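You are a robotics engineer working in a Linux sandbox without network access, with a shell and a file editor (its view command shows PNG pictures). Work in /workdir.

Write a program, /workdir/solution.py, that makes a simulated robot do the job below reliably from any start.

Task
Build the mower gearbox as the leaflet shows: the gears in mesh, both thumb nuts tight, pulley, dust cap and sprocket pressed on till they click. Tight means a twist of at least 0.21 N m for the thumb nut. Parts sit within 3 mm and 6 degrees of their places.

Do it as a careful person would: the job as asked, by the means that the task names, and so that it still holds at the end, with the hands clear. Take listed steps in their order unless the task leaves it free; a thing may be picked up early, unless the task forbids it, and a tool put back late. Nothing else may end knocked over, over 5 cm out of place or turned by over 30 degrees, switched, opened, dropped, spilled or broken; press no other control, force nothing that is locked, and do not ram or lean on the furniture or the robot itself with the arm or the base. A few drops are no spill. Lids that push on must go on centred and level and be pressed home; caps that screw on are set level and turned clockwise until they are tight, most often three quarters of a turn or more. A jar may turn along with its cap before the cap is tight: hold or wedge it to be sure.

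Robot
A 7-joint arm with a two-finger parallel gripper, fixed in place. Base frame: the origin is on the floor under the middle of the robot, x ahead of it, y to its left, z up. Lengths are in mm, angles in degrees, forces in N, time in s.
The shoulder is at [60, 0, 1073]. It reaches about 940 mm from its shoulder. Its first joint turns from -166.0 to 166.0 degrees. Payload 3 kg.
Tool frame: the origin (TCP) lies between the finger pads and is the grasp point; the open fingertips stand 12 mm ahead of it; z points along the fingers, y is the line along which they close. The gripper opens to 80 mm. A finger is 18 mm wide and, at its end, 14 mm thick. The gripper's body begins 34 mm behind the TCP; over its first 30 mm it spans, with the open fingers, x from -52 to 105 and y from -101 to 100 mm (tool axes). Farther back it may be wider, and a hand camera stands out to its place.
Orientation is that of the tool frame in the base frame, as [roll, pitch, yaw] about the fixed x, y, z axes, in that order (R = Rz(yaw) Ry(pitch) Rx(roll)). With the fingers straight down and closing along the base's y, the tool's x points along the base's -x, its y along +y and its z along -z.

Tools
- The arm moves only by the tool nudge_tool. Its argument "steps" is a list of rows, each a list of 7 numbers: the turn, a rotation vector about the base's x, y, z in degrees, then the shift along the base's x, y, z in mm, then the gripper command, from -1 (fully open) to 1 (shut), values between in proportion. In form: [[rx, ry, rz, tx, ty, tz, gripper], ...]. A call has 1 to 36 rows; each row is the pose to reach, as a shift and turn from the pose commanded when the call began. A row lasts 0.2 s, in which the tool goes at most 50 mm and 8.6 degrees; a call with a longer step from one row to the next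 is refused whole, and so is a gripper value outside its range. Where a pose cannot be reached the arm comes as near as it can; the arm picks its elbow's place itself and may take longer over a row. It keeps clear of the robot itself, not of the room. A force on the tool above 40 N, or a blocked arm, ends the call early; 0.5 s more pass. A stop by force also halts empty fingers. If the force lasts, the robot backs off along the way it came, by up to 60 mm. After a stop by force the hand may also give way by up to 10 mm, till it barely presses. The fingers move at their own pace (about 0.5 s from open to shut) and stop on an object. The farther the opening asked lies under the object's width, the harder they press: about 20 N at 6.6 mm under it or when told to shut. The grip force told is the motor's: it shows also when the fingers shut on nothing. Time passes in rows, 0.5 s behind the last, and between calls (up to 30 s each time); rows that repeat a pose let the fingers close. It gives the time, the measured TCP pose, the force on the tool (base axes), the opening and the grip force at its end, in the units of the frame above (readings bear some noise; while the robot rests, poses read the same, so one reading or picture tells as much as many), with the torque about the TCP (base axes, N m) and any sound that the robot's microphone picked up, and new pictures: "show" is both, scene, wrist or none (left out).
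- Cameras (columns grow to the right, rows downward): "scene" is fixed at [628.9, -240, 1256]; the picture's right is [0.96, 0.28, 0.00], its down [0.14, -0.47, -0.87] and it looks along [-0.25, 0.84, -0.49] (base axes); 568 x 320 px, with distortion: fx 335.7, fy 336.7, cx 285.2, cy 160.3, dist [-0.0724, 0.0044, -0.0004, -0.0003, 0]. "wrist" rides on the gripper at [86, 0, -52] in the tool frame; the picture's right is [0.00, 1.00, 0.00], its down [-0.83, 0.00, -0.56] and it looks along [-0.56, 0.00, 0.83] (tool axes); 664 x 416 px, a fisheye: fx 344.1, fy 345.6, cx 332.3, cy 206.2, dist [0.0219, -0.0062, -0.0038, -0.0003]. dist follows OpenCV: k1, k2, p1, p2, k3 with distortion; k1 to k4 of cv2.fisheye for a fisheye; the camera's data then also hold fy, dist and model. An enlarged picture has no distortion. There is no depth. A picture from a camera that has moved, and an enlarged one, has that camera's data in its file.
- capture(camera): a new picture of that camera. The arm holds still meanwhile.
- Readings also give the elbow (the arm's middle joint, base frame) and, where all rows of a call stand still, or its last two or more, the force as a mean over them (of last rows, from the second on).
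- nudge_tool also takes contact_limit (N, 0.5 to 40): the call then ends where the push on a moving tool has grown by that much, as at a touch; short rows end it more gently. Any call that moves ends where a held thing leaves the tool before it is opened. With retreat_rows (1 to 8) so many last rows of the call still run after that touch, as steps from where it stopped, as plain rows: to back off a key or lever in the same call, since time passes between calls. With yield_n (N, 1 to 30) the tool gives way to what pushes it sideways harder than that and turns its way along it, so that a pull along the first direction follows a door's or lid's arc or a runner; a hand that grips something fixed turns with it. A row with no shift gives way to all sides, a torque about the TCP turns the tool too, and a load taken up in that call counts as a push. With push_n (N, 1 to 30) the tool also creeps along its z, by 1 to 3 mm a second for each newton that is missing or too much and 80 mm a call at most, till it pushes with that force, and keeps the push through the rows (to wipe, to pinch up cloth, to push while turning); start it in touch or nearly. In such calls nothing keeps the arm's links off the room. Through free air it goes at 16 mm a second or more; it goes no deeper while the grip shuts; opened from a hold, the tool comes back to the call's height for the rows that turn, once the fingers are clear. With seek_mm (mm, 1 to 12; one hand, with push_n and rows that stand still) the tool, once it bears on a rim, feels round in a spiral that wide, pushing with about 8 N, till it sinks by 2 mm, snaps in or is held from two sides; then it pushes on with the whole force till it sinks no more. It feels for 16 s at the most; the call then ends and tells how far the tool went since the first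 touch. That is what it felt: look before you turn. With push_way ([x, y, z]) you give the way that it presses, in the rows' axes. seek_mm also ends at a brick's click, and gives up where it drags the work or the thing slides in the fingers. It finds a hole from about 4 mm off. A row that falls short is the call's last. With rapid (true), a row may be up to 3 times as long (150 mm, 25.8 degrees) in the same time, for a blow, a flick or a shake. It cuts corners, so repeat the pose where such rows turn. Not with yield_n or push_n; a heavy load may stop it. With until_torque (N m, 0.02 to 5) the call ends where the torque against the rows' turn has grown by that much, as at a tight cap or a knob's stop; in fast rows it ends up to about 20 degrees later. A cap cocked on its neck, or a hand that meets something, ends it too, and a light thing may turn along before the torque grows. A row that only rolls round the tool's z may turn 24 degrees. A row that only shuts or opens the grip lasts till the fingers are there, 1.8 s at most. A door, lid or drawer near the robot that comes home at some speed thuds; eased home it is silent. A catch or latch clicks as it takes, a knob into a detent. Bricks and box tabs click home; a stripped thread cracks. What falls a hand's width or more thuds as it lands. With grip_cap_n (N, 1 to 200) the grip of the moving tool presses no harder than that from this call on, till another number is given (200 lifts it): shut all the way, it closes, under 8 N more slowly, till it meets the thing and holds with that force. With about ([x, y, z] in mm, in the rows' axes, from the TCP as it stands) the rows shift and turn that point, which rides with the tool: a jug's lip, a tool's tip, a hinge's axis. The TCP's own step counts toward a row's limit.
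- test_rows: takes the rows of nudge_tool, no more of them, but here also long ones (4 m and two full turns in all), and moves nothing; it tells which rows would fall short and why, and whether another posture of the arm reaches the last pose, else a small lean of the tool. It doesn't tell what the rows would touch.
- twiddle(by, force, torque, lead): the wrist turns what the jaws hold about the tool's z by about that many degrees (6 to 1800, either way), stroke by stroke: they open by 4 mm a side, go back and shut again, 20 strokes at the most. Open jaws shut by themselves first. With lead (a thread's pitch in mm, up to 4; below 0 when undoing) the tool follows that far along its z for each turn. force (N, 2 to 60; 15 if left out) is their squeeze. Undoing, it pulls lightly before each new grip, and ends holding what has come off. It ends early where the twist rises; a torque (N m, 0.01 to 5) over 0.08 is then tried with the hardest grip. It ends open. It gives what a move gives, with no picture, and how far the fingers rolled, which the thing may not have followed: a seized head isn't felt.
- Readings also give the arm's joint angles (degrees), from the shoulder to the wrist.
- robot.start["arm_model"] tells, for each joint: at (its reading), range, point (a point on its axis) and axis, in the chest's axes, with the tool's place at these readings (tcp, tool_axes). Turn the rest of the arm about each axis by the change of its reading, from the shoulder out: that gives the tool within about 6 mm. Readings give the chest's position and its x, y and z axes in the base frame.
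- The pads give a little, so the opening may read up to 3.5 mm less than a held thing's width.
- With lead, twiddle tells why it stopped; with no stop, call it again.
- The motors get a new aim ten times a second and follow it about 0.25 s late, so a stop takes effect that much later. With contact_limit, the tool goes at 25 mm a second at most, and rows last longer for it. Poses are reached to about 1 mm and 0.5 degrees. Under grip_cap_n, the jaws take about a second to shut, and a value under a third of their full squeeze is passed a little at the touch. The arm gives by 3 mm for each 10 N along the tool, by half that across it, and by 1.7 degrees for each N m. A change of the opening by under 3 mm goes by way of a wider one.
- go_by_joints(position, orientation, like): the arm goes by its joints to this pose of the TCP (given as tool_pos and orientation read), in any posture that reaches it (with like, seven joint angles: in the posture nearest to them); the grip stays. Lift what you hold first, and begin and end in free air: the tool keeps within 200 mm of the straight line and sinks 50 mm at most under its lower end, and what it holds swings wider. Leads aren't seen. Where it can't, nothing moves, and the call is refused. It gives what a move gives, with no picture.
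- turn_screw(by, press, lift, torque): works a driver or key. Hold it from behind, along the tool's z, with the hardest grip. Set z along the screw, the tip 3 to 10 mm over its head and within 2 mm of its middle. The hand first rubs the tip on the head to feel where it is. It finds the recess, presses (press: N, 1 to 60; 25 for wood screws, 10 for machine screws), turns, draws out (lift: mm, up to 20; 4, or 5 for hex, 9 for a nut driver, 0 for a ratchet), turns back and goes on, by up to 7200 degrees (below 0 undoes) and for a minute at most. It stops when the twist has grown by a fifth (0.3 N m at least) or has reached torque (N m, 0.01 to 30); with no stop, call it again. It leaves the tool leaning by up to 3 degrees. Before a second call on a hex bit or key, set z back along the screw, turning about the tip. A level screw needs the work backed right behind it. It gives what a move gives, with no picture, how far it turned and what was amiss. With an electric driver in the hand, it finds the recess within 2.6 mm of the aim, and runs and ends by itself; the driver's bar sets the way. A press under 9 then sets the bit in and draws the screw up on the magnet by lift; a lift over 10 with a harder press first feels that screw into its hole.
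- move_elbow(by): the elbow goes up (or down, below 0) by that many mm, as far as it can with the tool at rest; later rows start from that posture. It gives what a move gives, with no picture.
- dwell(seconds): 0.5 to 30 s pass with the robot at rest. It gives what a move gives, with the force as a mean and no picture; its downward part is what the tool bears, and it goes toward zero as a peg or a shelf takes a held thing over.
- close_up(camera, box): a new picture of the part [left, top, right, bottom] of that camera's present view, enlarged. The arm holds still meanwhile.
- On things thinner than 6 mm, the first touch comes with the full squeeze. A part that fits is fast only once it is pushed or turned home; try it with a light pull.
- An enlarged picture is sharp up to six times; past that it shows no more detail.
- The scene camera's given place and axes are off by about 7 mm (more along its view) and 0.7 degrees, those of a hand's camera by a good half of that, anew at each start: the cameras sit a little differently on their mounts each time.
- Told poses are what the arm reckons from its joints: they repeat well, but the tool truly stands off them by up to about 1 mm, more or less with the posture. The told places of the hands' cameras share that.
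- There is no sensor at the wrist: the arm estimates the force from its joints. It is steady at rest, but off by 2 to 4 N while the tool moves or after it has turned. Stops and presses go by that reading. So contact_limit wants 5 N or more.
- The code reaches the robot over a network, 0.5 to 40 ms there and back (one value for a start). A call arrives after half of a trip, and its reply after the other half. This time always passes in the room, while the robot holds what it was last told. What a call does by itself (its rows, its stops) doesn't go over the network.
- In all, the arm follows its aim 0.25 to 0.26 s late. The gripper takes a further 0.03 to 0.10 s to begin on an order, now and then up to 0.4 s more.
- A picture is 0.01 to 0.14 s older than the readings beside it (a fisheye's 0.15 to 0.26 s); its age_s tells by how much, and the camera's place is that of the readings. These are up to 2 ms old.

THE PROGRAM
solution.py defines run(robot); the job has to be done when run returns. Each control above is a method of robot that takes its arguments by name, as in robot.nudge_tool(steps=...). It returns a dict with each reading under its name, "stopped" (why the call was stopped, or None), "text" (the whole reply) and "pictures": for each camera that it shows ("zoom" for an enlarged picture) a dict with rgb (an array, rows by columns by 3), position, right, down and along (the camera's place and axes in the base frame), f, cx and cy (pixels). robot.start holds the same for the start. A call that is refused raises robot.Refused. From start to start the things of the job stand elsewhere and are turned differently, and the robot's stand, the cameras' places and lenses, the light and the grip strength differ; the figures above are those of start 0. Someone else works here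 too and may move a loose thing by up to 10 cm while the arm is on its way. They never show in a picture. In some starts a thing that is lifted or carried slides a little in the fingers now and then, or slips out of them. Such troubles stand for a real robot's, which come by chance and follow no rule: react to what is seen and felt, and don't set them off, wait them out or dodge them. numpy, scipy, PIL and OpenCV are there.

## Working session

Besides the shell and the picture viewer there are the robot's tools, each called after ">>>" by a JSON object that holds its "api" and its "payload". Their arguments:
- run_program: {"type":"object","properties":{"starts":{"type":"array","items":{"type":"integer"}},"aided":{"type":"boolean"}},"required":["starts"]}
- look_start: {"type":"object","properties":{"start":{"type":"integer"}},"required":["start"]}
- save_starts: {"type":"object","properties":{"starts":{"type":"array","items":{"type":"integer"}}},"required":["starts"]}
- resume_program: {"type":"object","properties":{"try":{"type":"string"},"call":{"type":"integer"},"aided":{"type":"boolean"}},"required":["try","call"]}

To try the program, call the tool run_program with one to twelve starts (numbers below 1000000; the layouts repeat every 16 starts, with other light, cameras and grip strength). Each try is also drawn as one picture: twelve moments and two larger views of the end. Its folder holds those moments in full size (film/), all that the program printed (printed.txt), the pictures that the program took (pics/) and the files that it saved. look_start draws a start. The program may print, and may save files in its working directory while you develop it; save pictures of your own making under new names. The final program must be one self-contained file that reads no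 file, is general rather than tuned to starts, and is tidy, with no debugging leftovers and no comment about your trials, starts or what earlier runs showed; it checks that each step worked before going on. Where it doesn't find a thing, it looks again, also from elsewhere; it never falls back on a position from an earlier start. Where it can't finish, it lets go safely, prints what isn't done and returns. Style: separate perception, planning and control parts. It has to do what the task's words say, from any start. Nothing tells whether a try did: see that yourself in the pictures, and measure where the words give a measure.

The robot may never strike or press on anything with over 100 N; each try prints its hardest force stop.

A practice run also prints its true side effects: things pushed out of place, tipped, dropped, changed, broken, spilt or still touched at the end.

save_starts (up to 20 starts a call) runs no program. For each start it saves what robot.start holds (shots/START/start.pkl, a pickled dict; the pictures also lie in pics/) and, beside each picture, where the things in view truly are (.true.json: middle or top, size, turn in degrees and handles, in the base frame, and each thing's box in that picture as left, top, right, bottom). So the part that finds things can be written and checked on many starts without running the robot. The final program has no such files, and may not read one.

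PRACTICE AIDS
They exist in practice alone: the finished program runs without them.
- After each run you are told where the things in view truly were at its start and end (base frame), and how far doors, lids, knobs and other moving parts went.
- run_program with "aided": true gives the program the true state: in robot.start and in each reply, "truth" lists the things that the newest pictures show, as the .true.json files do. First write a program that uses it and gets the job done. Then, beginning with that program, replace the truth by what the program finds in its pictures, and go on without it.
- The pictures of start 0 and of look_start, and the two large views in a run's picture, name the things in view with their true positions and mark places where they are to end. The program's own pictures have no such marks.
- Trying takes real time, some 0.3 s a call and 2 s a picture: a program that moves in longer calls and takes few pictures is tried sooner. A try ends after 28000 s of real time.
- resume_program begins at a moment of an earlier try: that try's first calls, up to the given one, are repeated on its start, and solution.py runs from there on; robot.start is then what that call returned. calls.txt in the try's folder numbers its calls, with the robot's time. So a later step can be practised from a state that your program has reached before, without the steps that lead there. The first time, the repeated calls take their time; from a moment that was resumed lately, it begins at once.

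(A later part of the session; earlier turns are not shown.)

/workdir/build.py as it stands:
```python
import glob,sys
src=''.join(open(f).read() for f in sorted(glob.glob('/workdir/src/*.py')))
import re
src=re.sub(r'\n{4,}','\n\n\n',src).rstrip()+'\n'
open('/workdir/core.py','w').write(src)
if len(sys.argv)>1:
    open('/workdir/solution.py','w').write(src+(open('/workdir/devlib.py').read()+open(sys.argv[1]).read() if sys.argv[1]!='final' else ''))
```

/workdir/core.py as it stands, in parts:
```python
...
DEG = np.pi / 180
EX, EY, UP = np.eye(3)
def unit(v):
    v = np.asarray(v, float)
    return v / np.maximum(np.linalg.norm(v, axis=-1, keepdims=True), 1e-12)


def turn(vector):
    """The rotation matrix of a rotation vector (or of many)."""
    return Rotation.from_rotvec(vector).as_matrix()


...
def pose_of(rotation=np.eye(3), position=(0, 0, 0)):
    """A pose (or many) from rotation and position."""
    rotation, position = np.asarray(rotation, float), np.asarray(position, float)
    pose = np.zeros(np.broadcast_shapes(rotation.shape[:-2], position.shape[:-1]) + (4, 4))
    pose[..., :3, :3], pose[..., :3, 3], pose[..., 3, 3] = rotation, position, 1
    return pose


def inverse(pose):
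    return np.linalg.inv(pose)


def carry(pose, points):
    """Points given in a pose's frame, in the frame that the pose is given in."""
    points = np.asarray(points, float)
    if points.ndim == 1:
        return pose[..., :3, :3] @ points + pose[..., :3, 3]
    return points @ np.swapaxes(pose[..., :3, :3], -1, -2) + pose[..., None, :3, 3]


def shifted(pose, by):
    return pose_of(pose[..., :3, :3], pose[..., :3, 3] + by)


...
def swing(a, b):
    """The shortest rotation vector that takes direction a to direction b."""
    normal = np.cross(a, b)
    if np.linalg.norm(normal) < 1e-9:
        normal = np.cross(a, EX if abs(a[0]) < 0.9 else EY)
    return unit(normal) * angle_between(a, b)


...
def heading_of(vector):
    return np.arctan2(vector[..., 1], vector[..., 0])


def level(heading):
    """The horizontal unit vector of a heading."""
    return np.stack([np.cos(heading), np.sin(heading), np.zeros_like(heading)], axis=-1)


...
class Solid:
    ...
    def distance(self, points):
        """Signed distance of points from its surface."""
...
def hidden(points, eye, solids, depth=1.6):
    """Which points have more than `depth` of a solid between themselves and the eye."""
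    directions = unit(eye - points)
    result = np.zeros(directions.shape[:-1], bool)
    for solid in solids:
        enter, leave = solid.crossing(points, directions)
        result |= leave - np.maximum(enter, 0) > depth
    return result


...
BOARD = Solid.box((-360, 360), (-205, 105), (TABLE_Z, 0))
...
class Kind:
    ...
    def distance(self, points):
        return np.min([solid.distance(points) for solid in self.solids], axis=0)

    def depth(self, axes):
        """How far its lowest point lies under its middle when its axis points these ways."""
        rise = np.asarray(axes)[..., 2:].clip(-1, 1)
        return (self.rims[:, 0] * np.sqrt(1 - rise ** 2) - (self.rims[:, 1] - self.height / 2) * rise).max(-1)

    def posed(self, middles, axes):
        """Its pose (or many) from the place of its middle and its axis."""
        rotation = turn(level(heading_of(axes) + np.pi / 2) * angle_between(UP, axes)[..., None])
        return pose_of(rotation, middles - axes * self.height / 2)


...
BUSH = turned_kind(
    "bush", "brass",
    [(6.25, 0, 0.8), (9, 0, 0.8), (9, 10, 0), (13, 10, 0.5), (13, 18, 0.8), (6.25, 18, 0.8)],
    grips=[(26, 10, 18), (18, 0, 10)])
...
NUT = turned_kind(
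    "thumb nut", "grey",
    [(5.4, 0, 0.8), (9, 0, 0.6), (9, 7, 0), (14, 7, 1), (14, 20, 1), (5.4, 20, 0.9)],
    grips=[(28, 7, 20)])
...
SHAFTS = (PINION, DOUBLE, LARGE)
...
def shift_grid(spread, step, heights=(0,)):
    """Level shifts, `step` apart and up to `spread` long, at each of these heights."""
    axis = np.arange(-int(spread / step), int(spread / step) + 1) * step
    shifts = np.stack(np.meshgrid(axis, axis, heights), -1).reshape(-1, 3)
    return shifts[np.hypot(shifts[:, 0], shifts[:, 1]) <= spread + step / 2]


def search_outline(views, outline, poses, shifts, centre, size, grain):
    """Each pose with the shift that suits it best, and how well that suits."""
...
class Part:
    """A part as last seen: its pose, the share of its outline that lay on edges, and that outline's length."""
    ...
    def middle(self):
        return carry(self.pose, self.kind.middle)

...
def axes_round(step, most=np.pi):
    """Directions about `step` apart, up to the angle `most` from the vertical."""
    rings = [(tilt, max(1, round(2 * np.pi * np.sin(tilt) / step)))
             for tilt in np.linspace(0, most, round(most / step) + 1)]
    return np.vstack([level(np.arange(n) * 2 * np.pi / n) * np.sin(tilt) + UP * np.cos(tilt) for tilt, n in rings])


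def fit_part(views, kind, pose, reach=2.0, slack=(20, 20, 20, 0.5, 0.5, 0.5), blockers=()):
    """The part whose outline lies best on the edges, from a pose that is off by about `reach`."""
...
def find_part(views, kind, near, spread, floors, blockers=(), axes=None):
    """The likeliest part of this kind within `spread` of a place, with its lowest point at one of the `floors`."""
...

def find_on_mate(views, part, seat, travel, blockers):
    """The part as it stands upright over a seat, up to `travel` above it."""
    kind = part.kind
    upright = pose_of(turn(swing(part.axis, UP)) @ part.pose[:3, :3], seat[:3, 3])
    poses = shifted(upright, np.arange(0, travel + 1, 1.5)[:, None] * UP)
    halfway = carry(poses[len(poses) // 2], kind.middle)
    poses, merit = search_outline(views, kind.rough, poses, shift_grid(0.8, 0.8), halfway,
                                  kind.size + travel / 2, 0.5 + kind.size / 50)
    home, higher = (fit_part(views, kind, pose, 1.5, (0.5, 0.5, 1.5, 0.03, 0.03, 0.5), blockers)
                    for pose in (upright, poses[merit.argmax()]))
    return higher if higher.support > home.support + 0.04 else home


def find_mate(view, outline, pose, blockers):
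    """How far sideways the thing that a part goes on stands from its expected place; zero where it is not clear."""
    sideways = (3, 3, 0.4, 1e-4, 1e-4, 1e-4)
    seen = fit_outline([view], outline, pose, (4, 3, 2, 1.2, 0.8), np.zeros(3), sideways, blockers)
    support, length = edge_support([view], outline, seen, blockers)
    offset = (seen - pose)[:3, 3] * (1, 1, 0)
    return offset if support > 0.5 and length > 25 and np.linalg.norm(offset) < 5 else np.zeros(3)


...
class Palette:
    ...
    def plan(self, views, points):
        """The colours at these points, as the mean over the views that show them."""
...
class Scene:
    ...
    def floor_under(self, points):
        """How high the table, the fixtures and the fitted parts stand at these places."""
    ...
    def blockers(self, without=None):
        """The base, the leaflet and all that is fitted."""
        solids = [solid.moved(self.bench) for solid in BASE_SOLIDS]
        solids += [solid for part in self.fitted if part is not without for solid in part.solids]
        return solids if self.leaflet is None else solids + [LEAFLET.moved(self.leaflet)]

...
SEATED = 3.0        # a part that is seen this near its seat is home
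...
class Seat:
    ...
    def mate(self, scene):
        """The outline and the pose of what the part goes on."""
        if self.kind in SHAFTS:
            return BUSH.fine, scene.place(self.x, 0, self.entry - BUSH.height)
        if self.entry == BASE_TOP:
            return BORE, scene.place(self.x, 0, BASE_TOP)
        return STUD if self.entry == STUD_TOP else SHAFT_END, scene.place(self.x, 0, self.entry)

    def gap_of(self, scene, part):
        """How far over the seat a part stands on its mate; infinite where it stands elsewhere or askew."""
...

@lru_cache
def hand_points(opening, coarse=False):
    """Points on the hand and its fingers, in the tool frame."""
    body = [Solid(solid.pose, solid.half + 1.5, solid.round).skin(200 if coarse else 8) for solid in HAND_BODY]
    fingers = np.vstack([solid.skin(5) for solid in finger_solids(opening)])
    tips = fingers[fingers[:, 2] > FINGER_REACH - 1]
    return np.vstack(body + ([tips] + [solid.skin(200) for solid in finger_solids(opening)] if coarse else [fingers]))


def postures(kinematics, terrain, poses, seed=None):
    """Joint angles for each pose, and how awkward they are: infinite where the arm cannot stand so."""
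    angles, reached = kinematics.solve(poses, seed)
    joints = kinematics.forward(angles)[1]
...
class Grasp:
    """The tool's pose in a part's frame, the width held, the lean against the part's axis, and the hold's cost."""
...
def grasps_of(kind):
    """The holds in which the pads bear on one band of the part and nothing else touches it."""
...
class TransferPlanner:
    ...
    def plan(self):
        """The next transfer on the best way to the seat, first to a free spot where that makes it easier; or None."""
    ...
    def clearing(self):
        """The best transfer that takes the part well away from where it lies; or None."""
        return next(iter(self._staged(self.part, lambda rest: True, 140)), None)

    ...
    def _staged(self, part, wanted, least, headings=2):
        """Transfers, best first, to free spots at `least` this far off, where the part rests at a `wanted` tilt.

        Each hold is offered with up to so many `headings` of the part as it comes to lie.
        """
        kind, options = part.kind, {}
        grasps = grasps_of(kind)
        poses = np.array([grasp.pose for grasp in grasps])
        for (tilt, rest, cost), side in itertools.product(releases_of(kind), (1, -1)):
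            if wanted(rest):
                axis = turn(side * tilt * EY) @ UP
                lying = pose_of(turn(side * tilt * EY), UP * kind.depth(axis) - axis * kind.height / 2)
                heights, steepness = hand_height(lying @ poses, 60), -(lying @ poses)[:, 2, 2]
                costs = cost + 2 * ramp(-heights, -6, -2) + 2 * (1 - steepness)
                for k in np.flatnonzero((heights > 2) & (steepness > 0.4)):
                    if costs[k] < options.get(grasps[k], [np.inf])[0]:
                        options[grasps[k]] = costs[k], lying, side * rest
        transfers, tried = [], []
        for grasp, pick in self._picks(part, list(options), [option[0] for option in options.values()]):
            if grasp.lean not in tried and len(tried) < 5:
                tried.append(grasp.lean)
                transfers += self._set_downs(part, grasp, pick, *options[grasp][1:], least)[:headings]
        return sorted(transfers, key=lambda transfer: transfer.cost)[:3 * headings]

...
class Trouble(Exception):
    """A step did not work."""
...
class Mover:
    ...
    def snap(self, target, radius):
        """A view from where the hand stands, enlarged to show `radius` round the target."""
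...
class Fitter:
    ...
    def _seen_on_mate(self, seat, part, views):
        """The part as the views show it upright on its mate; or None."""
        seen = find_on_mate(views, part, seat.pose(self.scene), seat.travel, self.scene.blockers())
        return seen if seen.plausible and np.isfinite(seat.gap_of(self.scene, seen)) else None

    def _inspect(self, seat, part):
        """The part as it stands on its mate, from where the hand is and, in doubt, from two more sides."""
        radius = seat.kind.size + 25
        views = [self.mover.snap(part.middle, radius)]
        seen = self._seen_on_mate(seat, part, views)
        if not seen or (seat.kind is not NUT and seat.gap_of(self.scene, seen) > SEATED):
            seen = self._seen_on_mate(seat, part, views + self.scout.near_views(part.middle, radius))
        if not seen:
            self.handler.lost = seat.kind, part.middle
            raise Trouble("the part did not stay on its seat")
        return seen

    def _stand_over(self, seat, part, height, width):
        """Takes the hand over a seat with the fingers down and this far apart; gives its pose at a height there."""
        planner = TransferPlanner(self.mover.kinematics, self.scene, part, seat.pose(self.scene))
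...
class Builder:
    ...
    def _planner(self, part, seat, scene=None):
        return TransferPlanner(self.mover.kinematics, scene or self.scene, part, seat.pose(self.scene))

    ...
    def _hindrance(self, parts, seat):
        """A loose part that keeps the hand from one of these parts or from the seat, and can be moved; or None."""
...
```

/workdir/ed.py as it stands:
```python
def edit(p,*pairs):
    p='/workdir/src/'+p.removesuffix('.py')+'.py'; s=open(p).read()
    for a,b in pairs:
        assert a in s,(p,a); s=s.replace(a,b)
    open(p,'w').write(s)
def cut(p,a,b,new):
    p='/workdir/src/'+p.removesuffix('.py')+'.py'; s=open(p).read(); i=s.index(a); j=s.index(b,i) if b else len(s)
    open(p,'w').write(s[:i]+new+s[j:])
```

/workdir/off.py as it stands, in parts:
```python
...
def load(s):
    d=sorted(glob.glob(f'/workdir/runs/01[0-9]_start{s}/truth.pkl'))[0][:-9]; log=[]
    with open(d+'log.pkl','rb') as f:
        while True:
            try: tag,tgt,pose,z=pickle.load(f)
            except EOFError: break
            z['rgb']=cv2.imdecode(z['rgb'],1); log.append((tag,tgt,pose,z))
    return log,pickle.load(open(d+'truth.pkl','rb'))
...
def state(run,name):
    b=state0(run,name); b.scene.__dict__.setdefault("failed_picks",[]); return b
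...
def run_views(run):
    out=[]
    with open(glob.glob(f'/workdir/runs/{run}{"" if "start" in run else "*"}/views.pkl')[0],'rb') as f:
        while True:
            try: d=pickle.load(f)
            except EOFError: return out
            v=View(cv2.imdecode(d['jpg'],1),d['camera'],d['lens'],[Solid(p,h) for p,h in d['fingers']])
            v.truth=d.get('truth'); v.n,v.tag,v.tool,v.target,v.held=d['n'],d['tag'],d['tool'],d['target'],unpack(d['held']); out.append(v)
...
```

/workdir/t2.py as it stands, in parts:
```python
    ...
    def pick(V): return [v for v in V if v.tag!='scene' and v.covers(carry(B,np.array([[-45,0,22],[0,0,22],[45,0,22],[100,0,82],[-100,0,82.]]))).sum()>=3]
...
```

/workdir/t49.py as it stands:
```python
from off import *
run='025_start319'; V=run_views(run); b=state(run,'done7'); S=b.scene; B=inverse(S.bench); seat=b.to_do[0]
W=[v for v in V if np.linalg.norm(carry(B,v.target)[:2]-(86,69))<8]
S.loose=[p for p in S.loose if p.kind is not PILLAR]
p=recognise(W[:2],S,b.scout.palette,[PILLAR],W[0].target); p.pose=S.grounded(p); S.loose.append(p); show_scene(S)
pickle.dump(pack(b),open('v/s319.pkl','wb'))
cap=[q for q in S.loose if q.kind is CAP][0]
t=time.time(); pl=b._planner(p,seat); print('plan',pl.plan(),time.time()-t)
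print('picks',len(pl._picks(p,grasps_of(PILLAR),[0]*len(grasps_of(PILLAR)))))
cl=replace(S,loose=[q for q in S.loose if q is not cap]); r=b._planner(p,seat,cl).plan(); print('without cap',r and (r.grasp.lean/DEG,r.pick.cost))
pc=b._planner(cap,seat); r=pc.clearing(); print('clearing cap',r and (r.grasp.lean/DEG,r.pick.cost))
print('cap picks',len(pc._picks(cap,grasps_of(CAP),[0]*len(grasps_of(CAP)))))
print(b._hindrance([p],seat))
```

```bash
cd /workdir; export OMP_NUM_THREADS=1 OPENBLAS_NUM_THREADS=1; cp -r src snap/src_025; cat > /tmp/e.py <<'E'
import sys; sys.path.insert(0,'/workdir')
from ed import *
edit('b_models',('''    directions = unit(eye - points)
''','''    directions, distances = unit(eye - points), np.linalg.norm(eye - points, axis=-1)
'''),('result |= leave - np.maximum(enter, 0) > depth','result |= np.minimum(leave, distances) - np.maximum(enter, 0) > depth'))
cut('c3_parts','def find_on_mate','def find_mate','''def find_on_mate(views, part, seat, travel, blockers):
    """The part as it stands over a seat: upright and up to `travel` above it, or cocked where it meets its mate."""
    kind = part.kind
    upright = pose_of(turn(swing(part.axis, UP)) @ part.pose[:3, :3], seat[:3, 3])
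    poses = shifted(upright, np.arange(0, travel + 1, 1.5)[:, None] * UP)
    halfway = carry(poses[len(poses) // 2], kind.middle)
    poses, merit = search_outline(views, kind.rough, poses, shift_grid(0.8, 0.8), halfway,
                                  kind.size + travel / 2, 0.5 + kind.size / 50)
    home, higher = (fit_part(views, kind, pose, 1.5, (0.5, 0.5, 1.5, 0.03, 0.03, 0.5), blockers)
                    for pose in (upright, poses[merit.argmax()]))
    seen = higher if higher.support > home.support + 0.04 else home
    if kind.round and seen.support < 0.62:
        floors = seat[2, 3] + travel + np.arange(-10.0, 1, 2)
        cocked = find_part(views, kind, seat[:3, 3], 4 + kind.height / 4, floors, blockers, axes_round(8 * DEG, 40 * DEG))
        if cocked and cocked.support > seen.support + 0.12:
            return cocked
    return seen


''')
edit('e5_fitter',
('''        """The part as the views show it upright on its mate; or None."""''','''        """The part as the views show it on its mate; or None."""'''),
('''        return seen if seen.plausible and np.isfinite(seat.gap_of(self.scene, seen)) else None
''','''        return seen if seen.plausible else None
'''),
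('''        """The part as it stands on its mate, from where the hand is and, in doubt, from two more sides."""
        radius = seat.kind.size + 25
        views = [self.mover.snap(part.middle, radius)]
        seen = self._seen_on_mate(seat, part, views)
        if not seen or (seat.kind is not NUT and seat.gap_of(self.scene, seen) > SEATED):
''','''        """The part as it stands square on its mate, from where the hand is and, in doubt, from two more sides."""
        radius, usual = seat.kind.size + 25, seat.travel + 2 if seat.kind is NUT else SEATED
        views = [self.mover.snap(part.middle, radius)]
        seen = self._seen_on_mate(seat, part, views)
        if not seen or seat.gap_of(self.scene, seen) > usual:
'''),
('''            raise Trouble("the part did not stay on its seat")
''','''            raise Trouble("the part did not stay on its seat")
        if np.isinf(seat.gap_of(self.scene, seen)):
            self.scene.loose.append(seen)
            raise Trouble("the part stands askew")
'''))
edit('d3_grasps',
('''@lru_cache
def releases_of(kind):''','''@lru_cache
def end_grasps_of(kind):
    """The holds by a round part's two ends, in which it can be taken from beside a step or a tall thing."""
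    if not kind.round or kind in SHAFTS:
        return []
    rotations = [np.array([np.cross(side * UP, EX), side * UP, EX]).T for side in (1, -1)]
    return [Grasp(pose_of(rotation, kind.middle - back * EX), kind.height, np.pi / 2, 3 + back / 6)
            for rotation in rotations for back in (0, 3, 6, 9)]


@lru_cache
def releases_of(kind):'''),
('''        grasps = grasps_of(kind)
        poses = np.array''','''        grasps = grasps_of(kind) + end_grasps_of(kind)
        poses = np.array'''),
('''            if grasp.lean not in tried and len(tried) < 5:
                tried.append(grasp.lean)
''','''            if (grasp.lean, grasp.width) not in tried and len(tried) < 5:
                tried.append((grasp.lean, grasp.width))
'''))
E
python3 /tmp/e.py; python3 build.py; python3 lint.py core.py; timeout 300 python3 t49.py | tail -6
cat > t51.py <<'E'
from off import *
run='025_start306'; V=run_views(run); b=state(run,'done1'); S=b.scene; B=inverse(S.bench); seat=b.to_do[0]
n0=pickle.load(open(f'runs/{run}/state_done1.pkl','rb'))[0]; n1=pickle.load(open(f'runs/{run}/state_done2.pkl','rb'))[0]
W=[v for v in V if n0<v.n<=n1]
for idx in ([4],[4,5,6],[7,8],[17],[17,18,19],[20,21],[24],[33]):
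    t=time.time(); p=find_on_mate([W[i] for i in idx],Part(BUSH,seat.pose(S)),seat.pose(S),seat.travel,S.blockers())
    print(idx,carry(B,p.middle).round(1),round(p.tilt/DEG),round(p.support,2),seat.gap_of(S,p),round(time.time()-t,1))
    if idx==[7,8]:
        S.loose=[q for q in S.loose if np.linalg.norm(carry(B,q.middle)[:2]-(346,-153))>10]+[p]
        r=b._planner(p,seat).plan(); print(r.grasp.lean,r.grasp.pose[:3,3],r.pick.cost,r.resting,(B@r.pick.pose)[:3,2])
E
timeout 300 python3 t51.py
```

```text
no doc __post_init__
long 913 cocked = find_part(views, kind, seat[:3, 3], 4 + kind.height
       [ 0. ,  1. ,  0. ,  0. ],
       [ 0. ,  0. ,  1. , 18.5],
       [ 0. ,  0. ,  0. ,  1. ]]), half=array([10. , 10. ,  1.5]), round=True)], rough=<core.Outline object at 0x7f8ab3303c50>, fine=<core.Outline object at 0x7f8ab33dd1d0>, grips=[(20, 0, 20)], gears=(), ends_alike=False), pose=array([[  1.  ,  -0.04,  -0.02, 416.17],
       [  0.04,   1.  ,  -0.  , 582.74],
       [  0.01,  -0.  ,   1.  , 755.88],
       [  0.  ,   0.  ,   0.  ,   1.  ]]), support=np.float64(0.7656972197854115), length=np.float64(239.04))
[4] [-2.4  0.4 25.9] 23 0.86 inf 0.2
[4, 5, 6] [-2.5  0.5 26.2] 23 0.83 inf 0.4
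[7, 8] [-2.4  0.3 26.2] 24 0.86 inf 0.3
0.0 [ 0.   0.  24.5] 3.36151450143238 None [ 0.3  -0.27 -0.92]
[17] [-0.5  1.  26.3] 25 0.91 inf 0.2
[17, 18, 19] [-0.2  0.8 26.7] 26 0.87 inf 0.4
[20, 21] [-0.2  1.2 26.1] 25 0.88 inf 0.2
[24] [-0.2  0.9 26.2] 25 0.87 inf 0.2
[33] [-0.8 -0.6 21.2] 1 0.87 0.23117264898746726 0.1
```

```bash
cd /workdir; export OMP_NUM_THREADS=1 OPENBLAS_NUM_THREADS=1; python3 - <<'E'
from ed import *
edit('c3_parts',('''        floors = seat[2, 3] + travel + np.arange(-10.0, 1, 2)
        cocked = find_part(views, kind, seat[:3, 3], 4 + kind.height / 4, floors, blockers, axes_round(8 * DEG, 40 * DEG))
''','''        floors, axes = seat[2, 3] + travel + np.arange(-10.0, 1, 2), axes_round(8 * DEG, 40 * DEG)
        cocked = find_part(views, kind, seat[:3, 3], 4 + kind.height / 4, floors, blockers, axes)
'''))
E
python3 build.py; timeout 300 python3 t49.py | cut -c1-150 | sed -n 3,8p
cat > t52.py <<'E'
# parts that fell and rolled till they met something: can the builder get them to the seat?
from off import *
import sys
run=sys.argv[1]; rng=np.random.default_rng(int(sys.argv[2]))
def chain(b,p,seat):
    S=b.scene; out=[]; t=time.time()
    for k in range(8):
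        r=b._planner(p,seat).plan(); q=p
        if r is None:
            q=b._hindrance([p],seat)
            if q is None: out.append('NONE'); break
            r=b._planner(q,seat).clearing(); out.append('aside:'+q.kind.name[:4])
        out.append(f'{"END" if r.grasp in end_grasps_of(q.kind) else "L%.0f"%(r.grasp.lean/DEG)}c{r.pick.cost:.0f}')
        if not r.resting: break
        out.append(f't{r.resting.tilt/DEG:.0f}'); S.loose.remove(q); S.loose.append(r.resting)
        if q is p: p=r.resting
    else: out.append('LOOP')
    return ' '.join(out)+f' {time.time()-t:.0f}s'
def settle(S,kind,xy,axis):
    p=Part(kind,kind.posed(carry(S.bench,(*xy,200)),axis)); pts=carry(p.pose,kind.skin); fl=S.floor_under(pts)
    p.pose=shifted(p.pose,-UP*(pts[:,2]-fl).min()); pts=carry(p.pose,kind.skin)
    flat=abs(pts[:,2].min()-fl.min())<1 or False
    under=S.floor_under(p.middle)
    ok=abs(pts[:,2].min()-under)<1 and under<S.bench[2,3]+1 and all(s.distance(pts).min()>0 for s in S.blockers()+[s for q in S.loose for s in q.solids])
    return p if ok else None
for n in eval(sys.argv[4]):
    b=state(run,f'done{n}'); kind=b.to_do[0].kind
    tilts=np.arange(181); h=kind.depth(UP*np.cos(tilts*DEG)[:,None])+(kind.weight_z-kind.middle[2])*np.cos(tilts*DEG)
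    rests=[t for t in tilts if t>0 and h[t]<=h[max(t-3,0):t+4].min() and not (t==180 and (kind in SHAFTS or kind.ends_alike))]
    for t in rests:
      for rep in range(int(sys.argv[3])):
        b=state(run,f'done{n}'); S=b.scene; seat=b.to_do[0]
        S.loose.remove([p for p in S.loose if p.kind is kind][0])
        while True:
            xy=rng.uniform((-260,-235),(260,130)); hd=rng.uniform(0,6.28); axis=level(hd)*np.sin(t*DEG)+UP*np.cos(t*DEG)
            p=settle(S,kind,xy,axis)
            if p is None: continue
            way=level(hd-heading_of(S.bench[:3,0])+np.pi/2)[:2]
            for step in range(150):
                q=settle(S,kind,xy+way*1.0,axis)
                if q is None: break
                xy=xy+way; p=q
            else: continue
            if xy[1]>-245: break
        S.loose.append(p)
        print(kind.name[:7],t,xy.round(),round((hd-heading_of(S.bench[:3,0]))/DEG)%360,round(np.linalg.norm((p.middle-b.mover.kinematics.shoulder)[:2])),chain(b,p,seat),flush=True)
E
(timeout 550 python3 t52.py 025_start319 1 6 '(7,12,15)' > v/l1.txt &  timeout 550 python3 t52.py 025_start305 2 5 '(1,10,14,16)' > v/l2.txt; wait); cat v/l1.txt v/l2.txt
```

```text
plan Transfer(grasp=Grasp(pose=array([[ 0., -0.,  1., -9.],
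       [-1., -0.,  0.,  0.],
       [ 0., -1.,  0., 20.],
       [ 0.,  0.,  0.,  1.]]), width=np.float64(40.0), lean=1.5707963267948966, cost=4.5), pick=Stand(pose=array([[  0.79,   0.61,  -0.03, 414.04],
       [  0.61,  -0.79,  -0.03, 559.5 ],
       [ -0.04,   0.  ,  -1.  , 774.04],
Still running in the background as job /tmp/bash_jobs.1000/1bea1b8192d0 (pid 8764).Traceback (most recent call last):
  File "/workdir/t52.py", line 33, in <module>
    S.loose.remove([p for p in S.loose if p.kind is kind][0])
                   ~~~~~~~~~~~~~~~~~~~~~~~~~~~~~~~~~~~~~~^^^
IndexError: list index out of range
```

```bash
cd /workdir; sleep 5; cat v/l1.txt v/l2.txt
```

```text
bush 68 [-210.    1.] 352 661 L-30c20 t68 L50c3 t0 L0c3 11s
bush 68 [  4. 104.] 9 678 L-25c4 t0 L0c3 5s
bush 68 [-81. 100.] 259 696 L-45c10 t0 L0c3 3s
bush 68 [  90. -204.] 128 359 L-35c5 t0 L0c3 5s
bush 68 [-147.  105.] 335 724 L50c3 t0 L0c3 5s
bush 90 [-16. 104.] 311 683 L75c15 t90 L65c6 t0 L0c3 19s
bush 90 [-206. -217.] 343 487 L90c17 t68 L45c3 t0 L0c3 14s
bush 90 [-29. 104.] 31 685 ENDc23 t90 L90c14 t68 L45c3 t0 L0c3 26s
bush 90 [-131. -139.] 307 501 L95c17 t68 L-45c8 t0 L0c3 8s
bush 90 [-205. -221.] 30 484 L90c18 t68 L45c3 t0 L0c3 12s
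bush 180 [-168.  -73.] 266 576 L-180c19 t180 L-125c18 t90 L-40c5 t0 L0c3 36s
bush 180 [-106.  104.] 12 709 L-180c19 t180 L-125c18 t90 L-40c5 t0 L0c3 36s
bush 180 [-359. -133.] 94 656 L-180c19 t180 L-125c18 t90 L-40c5 t0 L0c3 42s
bush 180 [ 143. -205.] 111 356 L-175c20 t180 L-125c18 t90 L60c5 t0 L0c3 39s
bush 180 [ 285. -148.] 205 438 L-125c20 t90 L60c5 t0 L0c3 14s
bush 68 [203. 105.] 16 668 L-20c3 t0 L0c3 5s
bush 68 [-170.  176.] 311 799 NONE 1s
bush 68 [-164.  -94.] 313 556 L45c5 t0 L0c3 5s
bush 68 [-62. -64.] 19 536 NONE 1s
bush 68 [131. 105.] 15 665 L-25c3 t0 L0c3 5s
bush 90 [ 68. 211.] 308 775 NONE 1s
bush 90 [ -71. -204.] 128 413 L-40c5 t0 L0c3 6s
bush 90 [-254.  105.] 331 772 L60c5 t0 L0c3 6s
bush 90 [ -88. -155.] 258 464 L90c15 t68 L50c3 t0 L0c3 14s
bush 90 [  87. -176.] 78 388 L-85c15 t68 L-20c3 t0 L0c3 15s
bush 180 [99. 63.] 177 625 L-175c19 t180 L-125c18 t90 L-40c5 t0 L0c3 46s
bush 180 [-169.  -87.] 295 565 L-125c19 t90 L-100c17 t68 L45c3 t0 L0c3 26s
bush 180 [245. 104.] 356 673 L-125c18 t90 L60c5 t0 L0c3 16s
bush 180 [ 250. -204.] 183 373 L-180c20 t180 L-125c18 t90 L-40c5 t0 L0c3 44s
bush 180 [ -30. -113.] 324 478 L-180c19 t180 L-125c18 t90 L-40c5 t0 L0c3 47s
pulley 90 [98. 66.] 130 628 L55c7 t0 L0c1 12s
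```

```bash
cd /workdir; export OMP_NUM_THREADS=1 OPENBLAS_NUM_THREADS=1; pkill -f t52.py; python3 - <<'E'
s=open('t52.py').read()
s=s.replace("S.loose.remove([p for p in S.loose if p.kind is kind][0])","S.loose=[p for p in S.loose if p not in [p for p in S.loose if p.kind is kind][:1]]")
s=s.replace("if t>0 and h[t]","if 0<t<180 and h[t]")
s=s.replace("""                q=settle(S,kind,xy+way*1.0,axis)
                if q is None: break
                xy=xy+way; p=q
""","""                q=settle(S,kind,xy+way*1.0,axis)
                if q is None and p.middle[2]>S.bench[2,3]+5 and BOARD.distance(np.r_[xy+way*3,-1])>0:
                    q=settle(S,kind,xy+way*(kind.size+8),axis); xy=xy+way*(kind.size+7)*(q is not None)
                if q is None: break
                xy=xy+way; p=q
""")
s=s.replace("for step in range(150)","for step in range(100)")
s=s.replace("    ok=abs(pts[:,2].min()-under)<1","    ok=abs(pts[:,2].min()-under)<1.5")
s=s.replace("        while True:","        for attempt in range(60):").replace("            if xy[1]>-245: break\n","            if xy[1]>-245: break\n        else: continue\n")
open('t52.py','w').write(s)
E
(timeout 560 python3 t52.py 025_start319 1 12 '(7,12,15)' > v/l1.txt &  timeout 560 python3 t52.py 025_start305 2 12 '(7,13,15)' > v/l2.txt; wait); cat v/l1.txt v/l2.txt
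```

```text
pillar 90 [178. -89.] 243 491 ENDc21 t90 L70c5 t0 L0c1 17s
pillar 90 [-235.   34.] 239 769 ENDc22 t90 L75c6 t0 L0c1 14s
pillar 90 [-132. -117.] 315 586 L70c4 t0 L0c1 7s
pillar 90 [-232.  -55.] 210 698 L-50c7 t0 L0c1 6s
pillar 90 [-227.    5.] 352 740 L75c8 t0 L0c1 6s
pillar 90 [ 178. -108.] 334 472 L-50c8 t0 L0c1 7s
pillar 90 [193.  78.] 215 656 L90c14 t90 L-45c4 t0 L0c1 20s
pillar 90 [ -69. -226.] 277 462 L65c6 t0 L0c1 8s
pillar 90 [108.  61.] 146 650 aside:dust L0c2 t0 ENDc19 t90 L65c5 t0 L0c1 39s
pillar 90 [200.  95.] 283 673 L65c5 t0 L0c1 7s
pillar 90 [-205. -178.] 159 591 ENDc17 t90 L65c4 t0 L0c1 18s
pillar 90 [-243. -186.] 197 614 L-40c4 t0 L0c1 8s
thumb n 54 [-164.  -72.] 320 641 L50c4 t0 L0c1 10s
thumb n 54 [50. 75.] 306 677 aside:dust L15c3 t0 L70c6 t0 L0c1 24s
thumb n 54 [ -88. -123.] 252 555 L35c3 t0 L0c1 10s
thumb n 54 [ -54. -160.] 93 505 L50c4 t0 L0c1 10s
thumb n 54 [140. -43.] 99 542 L60c7 t0 L0c1 9s
thumb n 54 [-110.  175.] 318 826 NONE 3s
thumb n 54 [ -4. 119.] 148 734 NONE 7s
thumb n 54 [ -6. -95.] 28 538 L65c6 t0 L0c1 10s
thumb n 54 [  90. -135.] 93 464 L-25c3 t0 L0c1 11s
thumb n 54 [-312. -205.] 114 658 L-20c2 t0 L0c1 12s
thumb n 54 [269.  65.] 287 644 L50c6 t0 L0c1 10s
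thumb n 54 [-214. -100.] 79 652 L45c3 t0 L0c1 11s
thumb n 90 [ -86. -178.] 312 510 L65c8 t0 L0c1 10s
thumb n 90 [ -93. -218.] 74 483 L95c14 t54 L35c2 t0 L0c1 22s
thumb n 90 [219. -50.] 167 527 ENDc17 t90 L60c7 t0 L0c1 18s
thumb n 90 [149.  -4.] 87 579 ENDc17 t90 L-85c14 t54 L0c5 16s
thumb n 90 [  4. -82.] 252 545 L-40c6 t0 L0c1 9s
thumb n 90 [-237.  171.] 46 883 NONE 3s
thumb n 90 [-111. -101.] 342 586 L65c11 t0 L0c1 9s
thumb n 90 [-168.   22.] 145 720 L-80c14 t54 L0c4 10s
thumb n 90 [212. -51.] 154 526 L-90c21 t54 L40c2 t0 L0c1 18s
thumb n 90 [173. 105.] 284 684 L65c7 t0 L0c1 10s
thumb n 90 [ -90. -142.] 240 540 L-45c10 t0 L0c1 10s
thumb n 90 [ -55. -162.] 33 504 L-40c7 t0 L0c1 10s
dust ca 90 [98. 59.] 174 650 ENDc17 t90 L65c6 t0 L0c1 10s
dust ca 90 [-157.  -63.] 184 644 L65c8 t0 L0c1 6s
dust ca 90 [161. -68.] 143 514 L-90c14 t90 L65c7 t0 L0c1 14s
dust ca 90 [ -90. -151.] 240 534 NONE 2s
dust ca 90 [-57. -99.] 35 558 NONE 2s
dust ca 90 [-189.   -0.] 59 714 NONE 2s
dust ca 90 [-246. -120.] 42 661 NONE 2s
dust ca 90 [ 73. 105.] 63 700 L90c14 t90 L65c6 t0 L0c1 18s
dust ca 90 [-7. 63.] 116 683 L65c10 t0 L0c1 4s
dust ca 90 [-218.  -92.] 94 661 ENDc21 t90 L65c8 t0 L0c1 11s
dust ca 90 [145.  28.] 124 611 ENDc19 t90 L65c6 t0 L0c1 10s
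pillar 90 [-210.    3.] 352 662 ENDc18 t90 L60c3 t0 L0c1 19s
pillar 90 [-11. 196.] 9 772 NONE 5s
pillar 90 [  90. -204.] 128 359 L60c5 t0 L0c1 8s
pillar 90 [-118.  166.] 335 770 NONE 5s
pillar 90 [-16. 104.] 311 683 L80c29 t0 L0c1 5s
pillar 90 [-208. -221.] 343 485 NONE 6s
pillar 90 [-74. 179.] 31 770 NONE 6s
pillar 90 [-134. -141.] 307 500 L70c5 t0 L0c1 9s
pillar 90 [-203. -224.] 30 480 L70c13 t0 L0c1 5s
pillar 90 [-160.  -74.] 266 571 L65c5 t0 L0c1 8s
pillar 90 [-122.  175.] 12 780 NONE 7s
pillar 90 [ 143. -205.] 111 356 L65c4 t0 L0c1 7s
thumb n 54 [-143.  -32.] 331 599 L70c9 t0 L0c1 8s
thumb n 54 [-164.  -93.] 313 557 L40c3 t0 L0c1 10s
thumb n 54 [-62. -64.] 19 536 NONE 3s
thumb n 54 [ -90. -155.] 258 466 L40c3 t0 L0c1 10s
thumb n 54 [  89. -176.] 78 388 L-5c3 t0 L0c1 10s
thumb n 54 [99. 61.] 177 623 L50c8 t0 L0c1 8s
thumb n 54 [-165.  -85.] 295 564 L30c2 t0 L0c1 10s
thumb n 54 [ -26. -107.] 324 483 L0c7 2s
thumb n 54 [93. 62.] 130 624 L65c11 t0 L0c1 6s
thumb n 54 [ 238. -220.] 14 355 L50c7 t0 L0c1 9s
thumb n 54 [124.  55.] 187 616 L70c9 t0 L0c1 9s
thumb n 54 [  90. -159.] 117 404 L-35c4 t0 L0c1 10s
thumb n 90 [ 128. -220.] 342 341 L90c16 t54 L35c2 t0 L0c1 21s
thumb n 90 [-113.  -56.] 51 564 L115c36 t54 L35c2 t0 L0c1 19s
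thumb n 90 [  90. -140.] 94 423 L-80c15 t54 L0c4 10s
thumb n 90 [-166.  -67.] 305 580 L65c10 t0 L0c1 9s
thumb n 90 [-149.  -12.] 267 620 ENDc17 t90 L60c5 t0 L0c1 20s
thumb n 90 [ -39. -106.] 354 488 L85c14 t54 L35c2 t0 L0c1 25s
thumb n 90 [-169.   27.] 155 663 L65c12 t0 L0c1 10s
thumb n 90 [161. -87.] 35 474 L95c15 t54 L35c2 t0 L0c1 22s
thumb n 90 [-233.  -59.] 183 624 L-85c14 t54 L-25c2 t0 L0c1 21s
thumb n 90 [ -55. -135.] 52 467 L-75c13 t54 L0c5 9s
thumb n 90 [-152.  167.] 337 784 ENDc18 t90 L100c13 t54 L35c2 t0 L0c1 34s
thumb n 90 [-59. -63.] 352 535 ENDc21 t90 L65c6 t0 L0c1 18s
dust ca 90 [ 44. 105.] 61 672 L65c6 t0 L0c1 7s
dust ca 90 [-56.  64.] 207 654 NONE 2s
dust ca 90 [-214.    2.] 334 664 ENDc18 t90 L65c6 t0 L0c1 14s
dust ca 90 [-230.  -60.] 141 622 ENDc18 t90 L-40c6 t0 L0c1 12s
dust ca 90 [114. -78.] 191 483 NONE 2s
dust ca 90 [166. -79.] 19 482 L60c5 t0 L0c1 7s
dust ca 90 [ 96. 105.] 61 667 L60c5 t0 L0c1 6s
dust ca 90 [-59. 186.] 355 772 NONE 2s
dust ca 90 [-258.   36.] 175 717 ENDc21 t90 L60c8 t0 L0c1 12s
dust ca 90 [-85.  64.] 234 664 NONE 2s
dust ca 90 [ -88. -142.] 261 476 ENDc20 t90 L-45c5 t0 L0c1 14s
dust ca 90 [-137.   44.] 224 664 ENDc18 t90 L65c7 t0 L0c1 12s
```

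```bash
cd /workdir; ls; wc -l src/*; cat /tmp/bash_jobs.1000/1bea1b8192d0/stdout | tail -20
```

```text
ba.py
base0.py
build.py
core.py
core0.py
dev1.py
dev2.py
dev3.py
dev_collect.py
devlib.py
ed.py
lint.py
mk.sh
mont.py
off.py
ortho.py
pics
prof.py
runs
shots
snap
solution.py
src
start0
stats.py
t1.py
t10.py
t11.py
t12.py
t13.py
t14.py
t15.py
t16.py
t17.py
t18.py
t19.py
t2.py
t20.py
t21.py
t22.py
t23.py
t24.py
t25.py
t26.py
t27.py
t28.py
t29.py
t3.py
t31.py
t33.py
t34.py
t35.py
t36.py
t37.py
t38.py
t39.py
t4.py
t40.py
t41.py
t42.py
t43.py
t44.py
t45.py
t46.py
t47.py
t48.py
t49.py
t5.py
t50.py
t51.py
t52.py
t6.py
t7.py
t8.py
t9.py
v
    98 src/a_math.py
   375 src/b_models.py
   123 src/c1_views.py
   201 src/c2_edges.py
   129 src/c3_parts.py
   154 src/c4_survey.py
    65 src/c5_scene.py
    86 src/d0_order.py
    56 src/d1_kin.py
   117 src/d2_paths.py
   284 src/d3_grasps.py
    88 src/e1_arm.py
    79 src/e2_mover.py
   135 src/e3_scout.py
    91 src/e4_handler.py
   173 src/e5_fitter.py
   129 src/f_builder.py
  2383 total
bush 180 [-359. -133.] 94 656 L-180c19 t180 L-125c18 t90 L-40c5 t0 L0c3 42s
bush 180 [ 143. -205.] 111 356 L-175c20 t180 L-125c18 t90 L60c5 t0 L0c3 39s
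bush 180 [ 285. -148.] 205 438 L-125c20 t90 L60c5 t0 L0c3 14s
bush 68 [203. 105.] 16 668 L-20c3 t0 L0c3 5s
bush 68 [-170.  176.] 311 799 NONE 1s
bush 68 [-164.  -94.] 313 556 L45c5 t0 L0c3 5s
bush 68 [-62. -64.] 19 536 NONE 1s
bush 68 [131. 105.] 15 665 L-25c3 t0 L0c3 5s
bush 90 [ 68. 211.] 308 775 NONE 1s
bush 90 [ -71. -204.] 128 413 L-40c5 t0 L0c3 6s
bush 90 [-254.  105.] 331 772 L60c5 t0 L0c3 6s
bush 90 [ -88. -155.] 258 464 L90c15 t68 L50c3 t0 L0c3 14s
bush 90 [  87. -176.] 78 388 L-85c15 t68 L-20c3 t0 L0c3 15s
bush 180 [99. 63.] 177 625 L-175c19 t180 L-125c18 t90 L-40c5 t0 L0c3 46s
bush 180 [-169.  -87.] 295 565 L-125c19 t90 L-100c17 t68 L45c3 t0 L0c3 26s
bush 180 [245. 104.] 356 673 L-125c18 t90 L60c5 t0 L0c3 16s
bush 180 [ 250. -204.] 183 373 L-180c20 t180 L-125c18 t90 L-40c5 t0 L0c3 44s
bush 180 [ -30. -113.] 324 478 L-180c19 t180 L-125c18 t90 L-40c5 t0 L0c3 47s
pulley 90 [98. 66.] 130 628 L55c7 t0 L0c1 12s
pulley 90 [ 240. -228.] 14 348 L-45c7 t0 L0c1 9s
```

```bash
cd /workdir; cat build.py; python3 build.py final; python3 lint.py solution.py; wc solution.py; grep -n -i -E "open\(|pickle|truth|trial|start [0-9]|debug|TODO" solution.py | head -20
```

```text
import glob,sys
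src=''.join(open(f).read() for f in sorted(glob.glob('/workdir/src/*.py')))
import re
src=re.sub(r'\n{4,}','\n\n\n',src).rstrip()+'\n'
open('/workdir/core.py','w').write(src)
if len(sys.argv)>1:
    open('/workdir/solution.py','w').write(src+(open('/workdir/devlib.py').read()+open(sys.argv[1]).read() if sys.argv[1]!='final' else ''))
no doc __post_init__
  2381  14459 119017 solution.py
```

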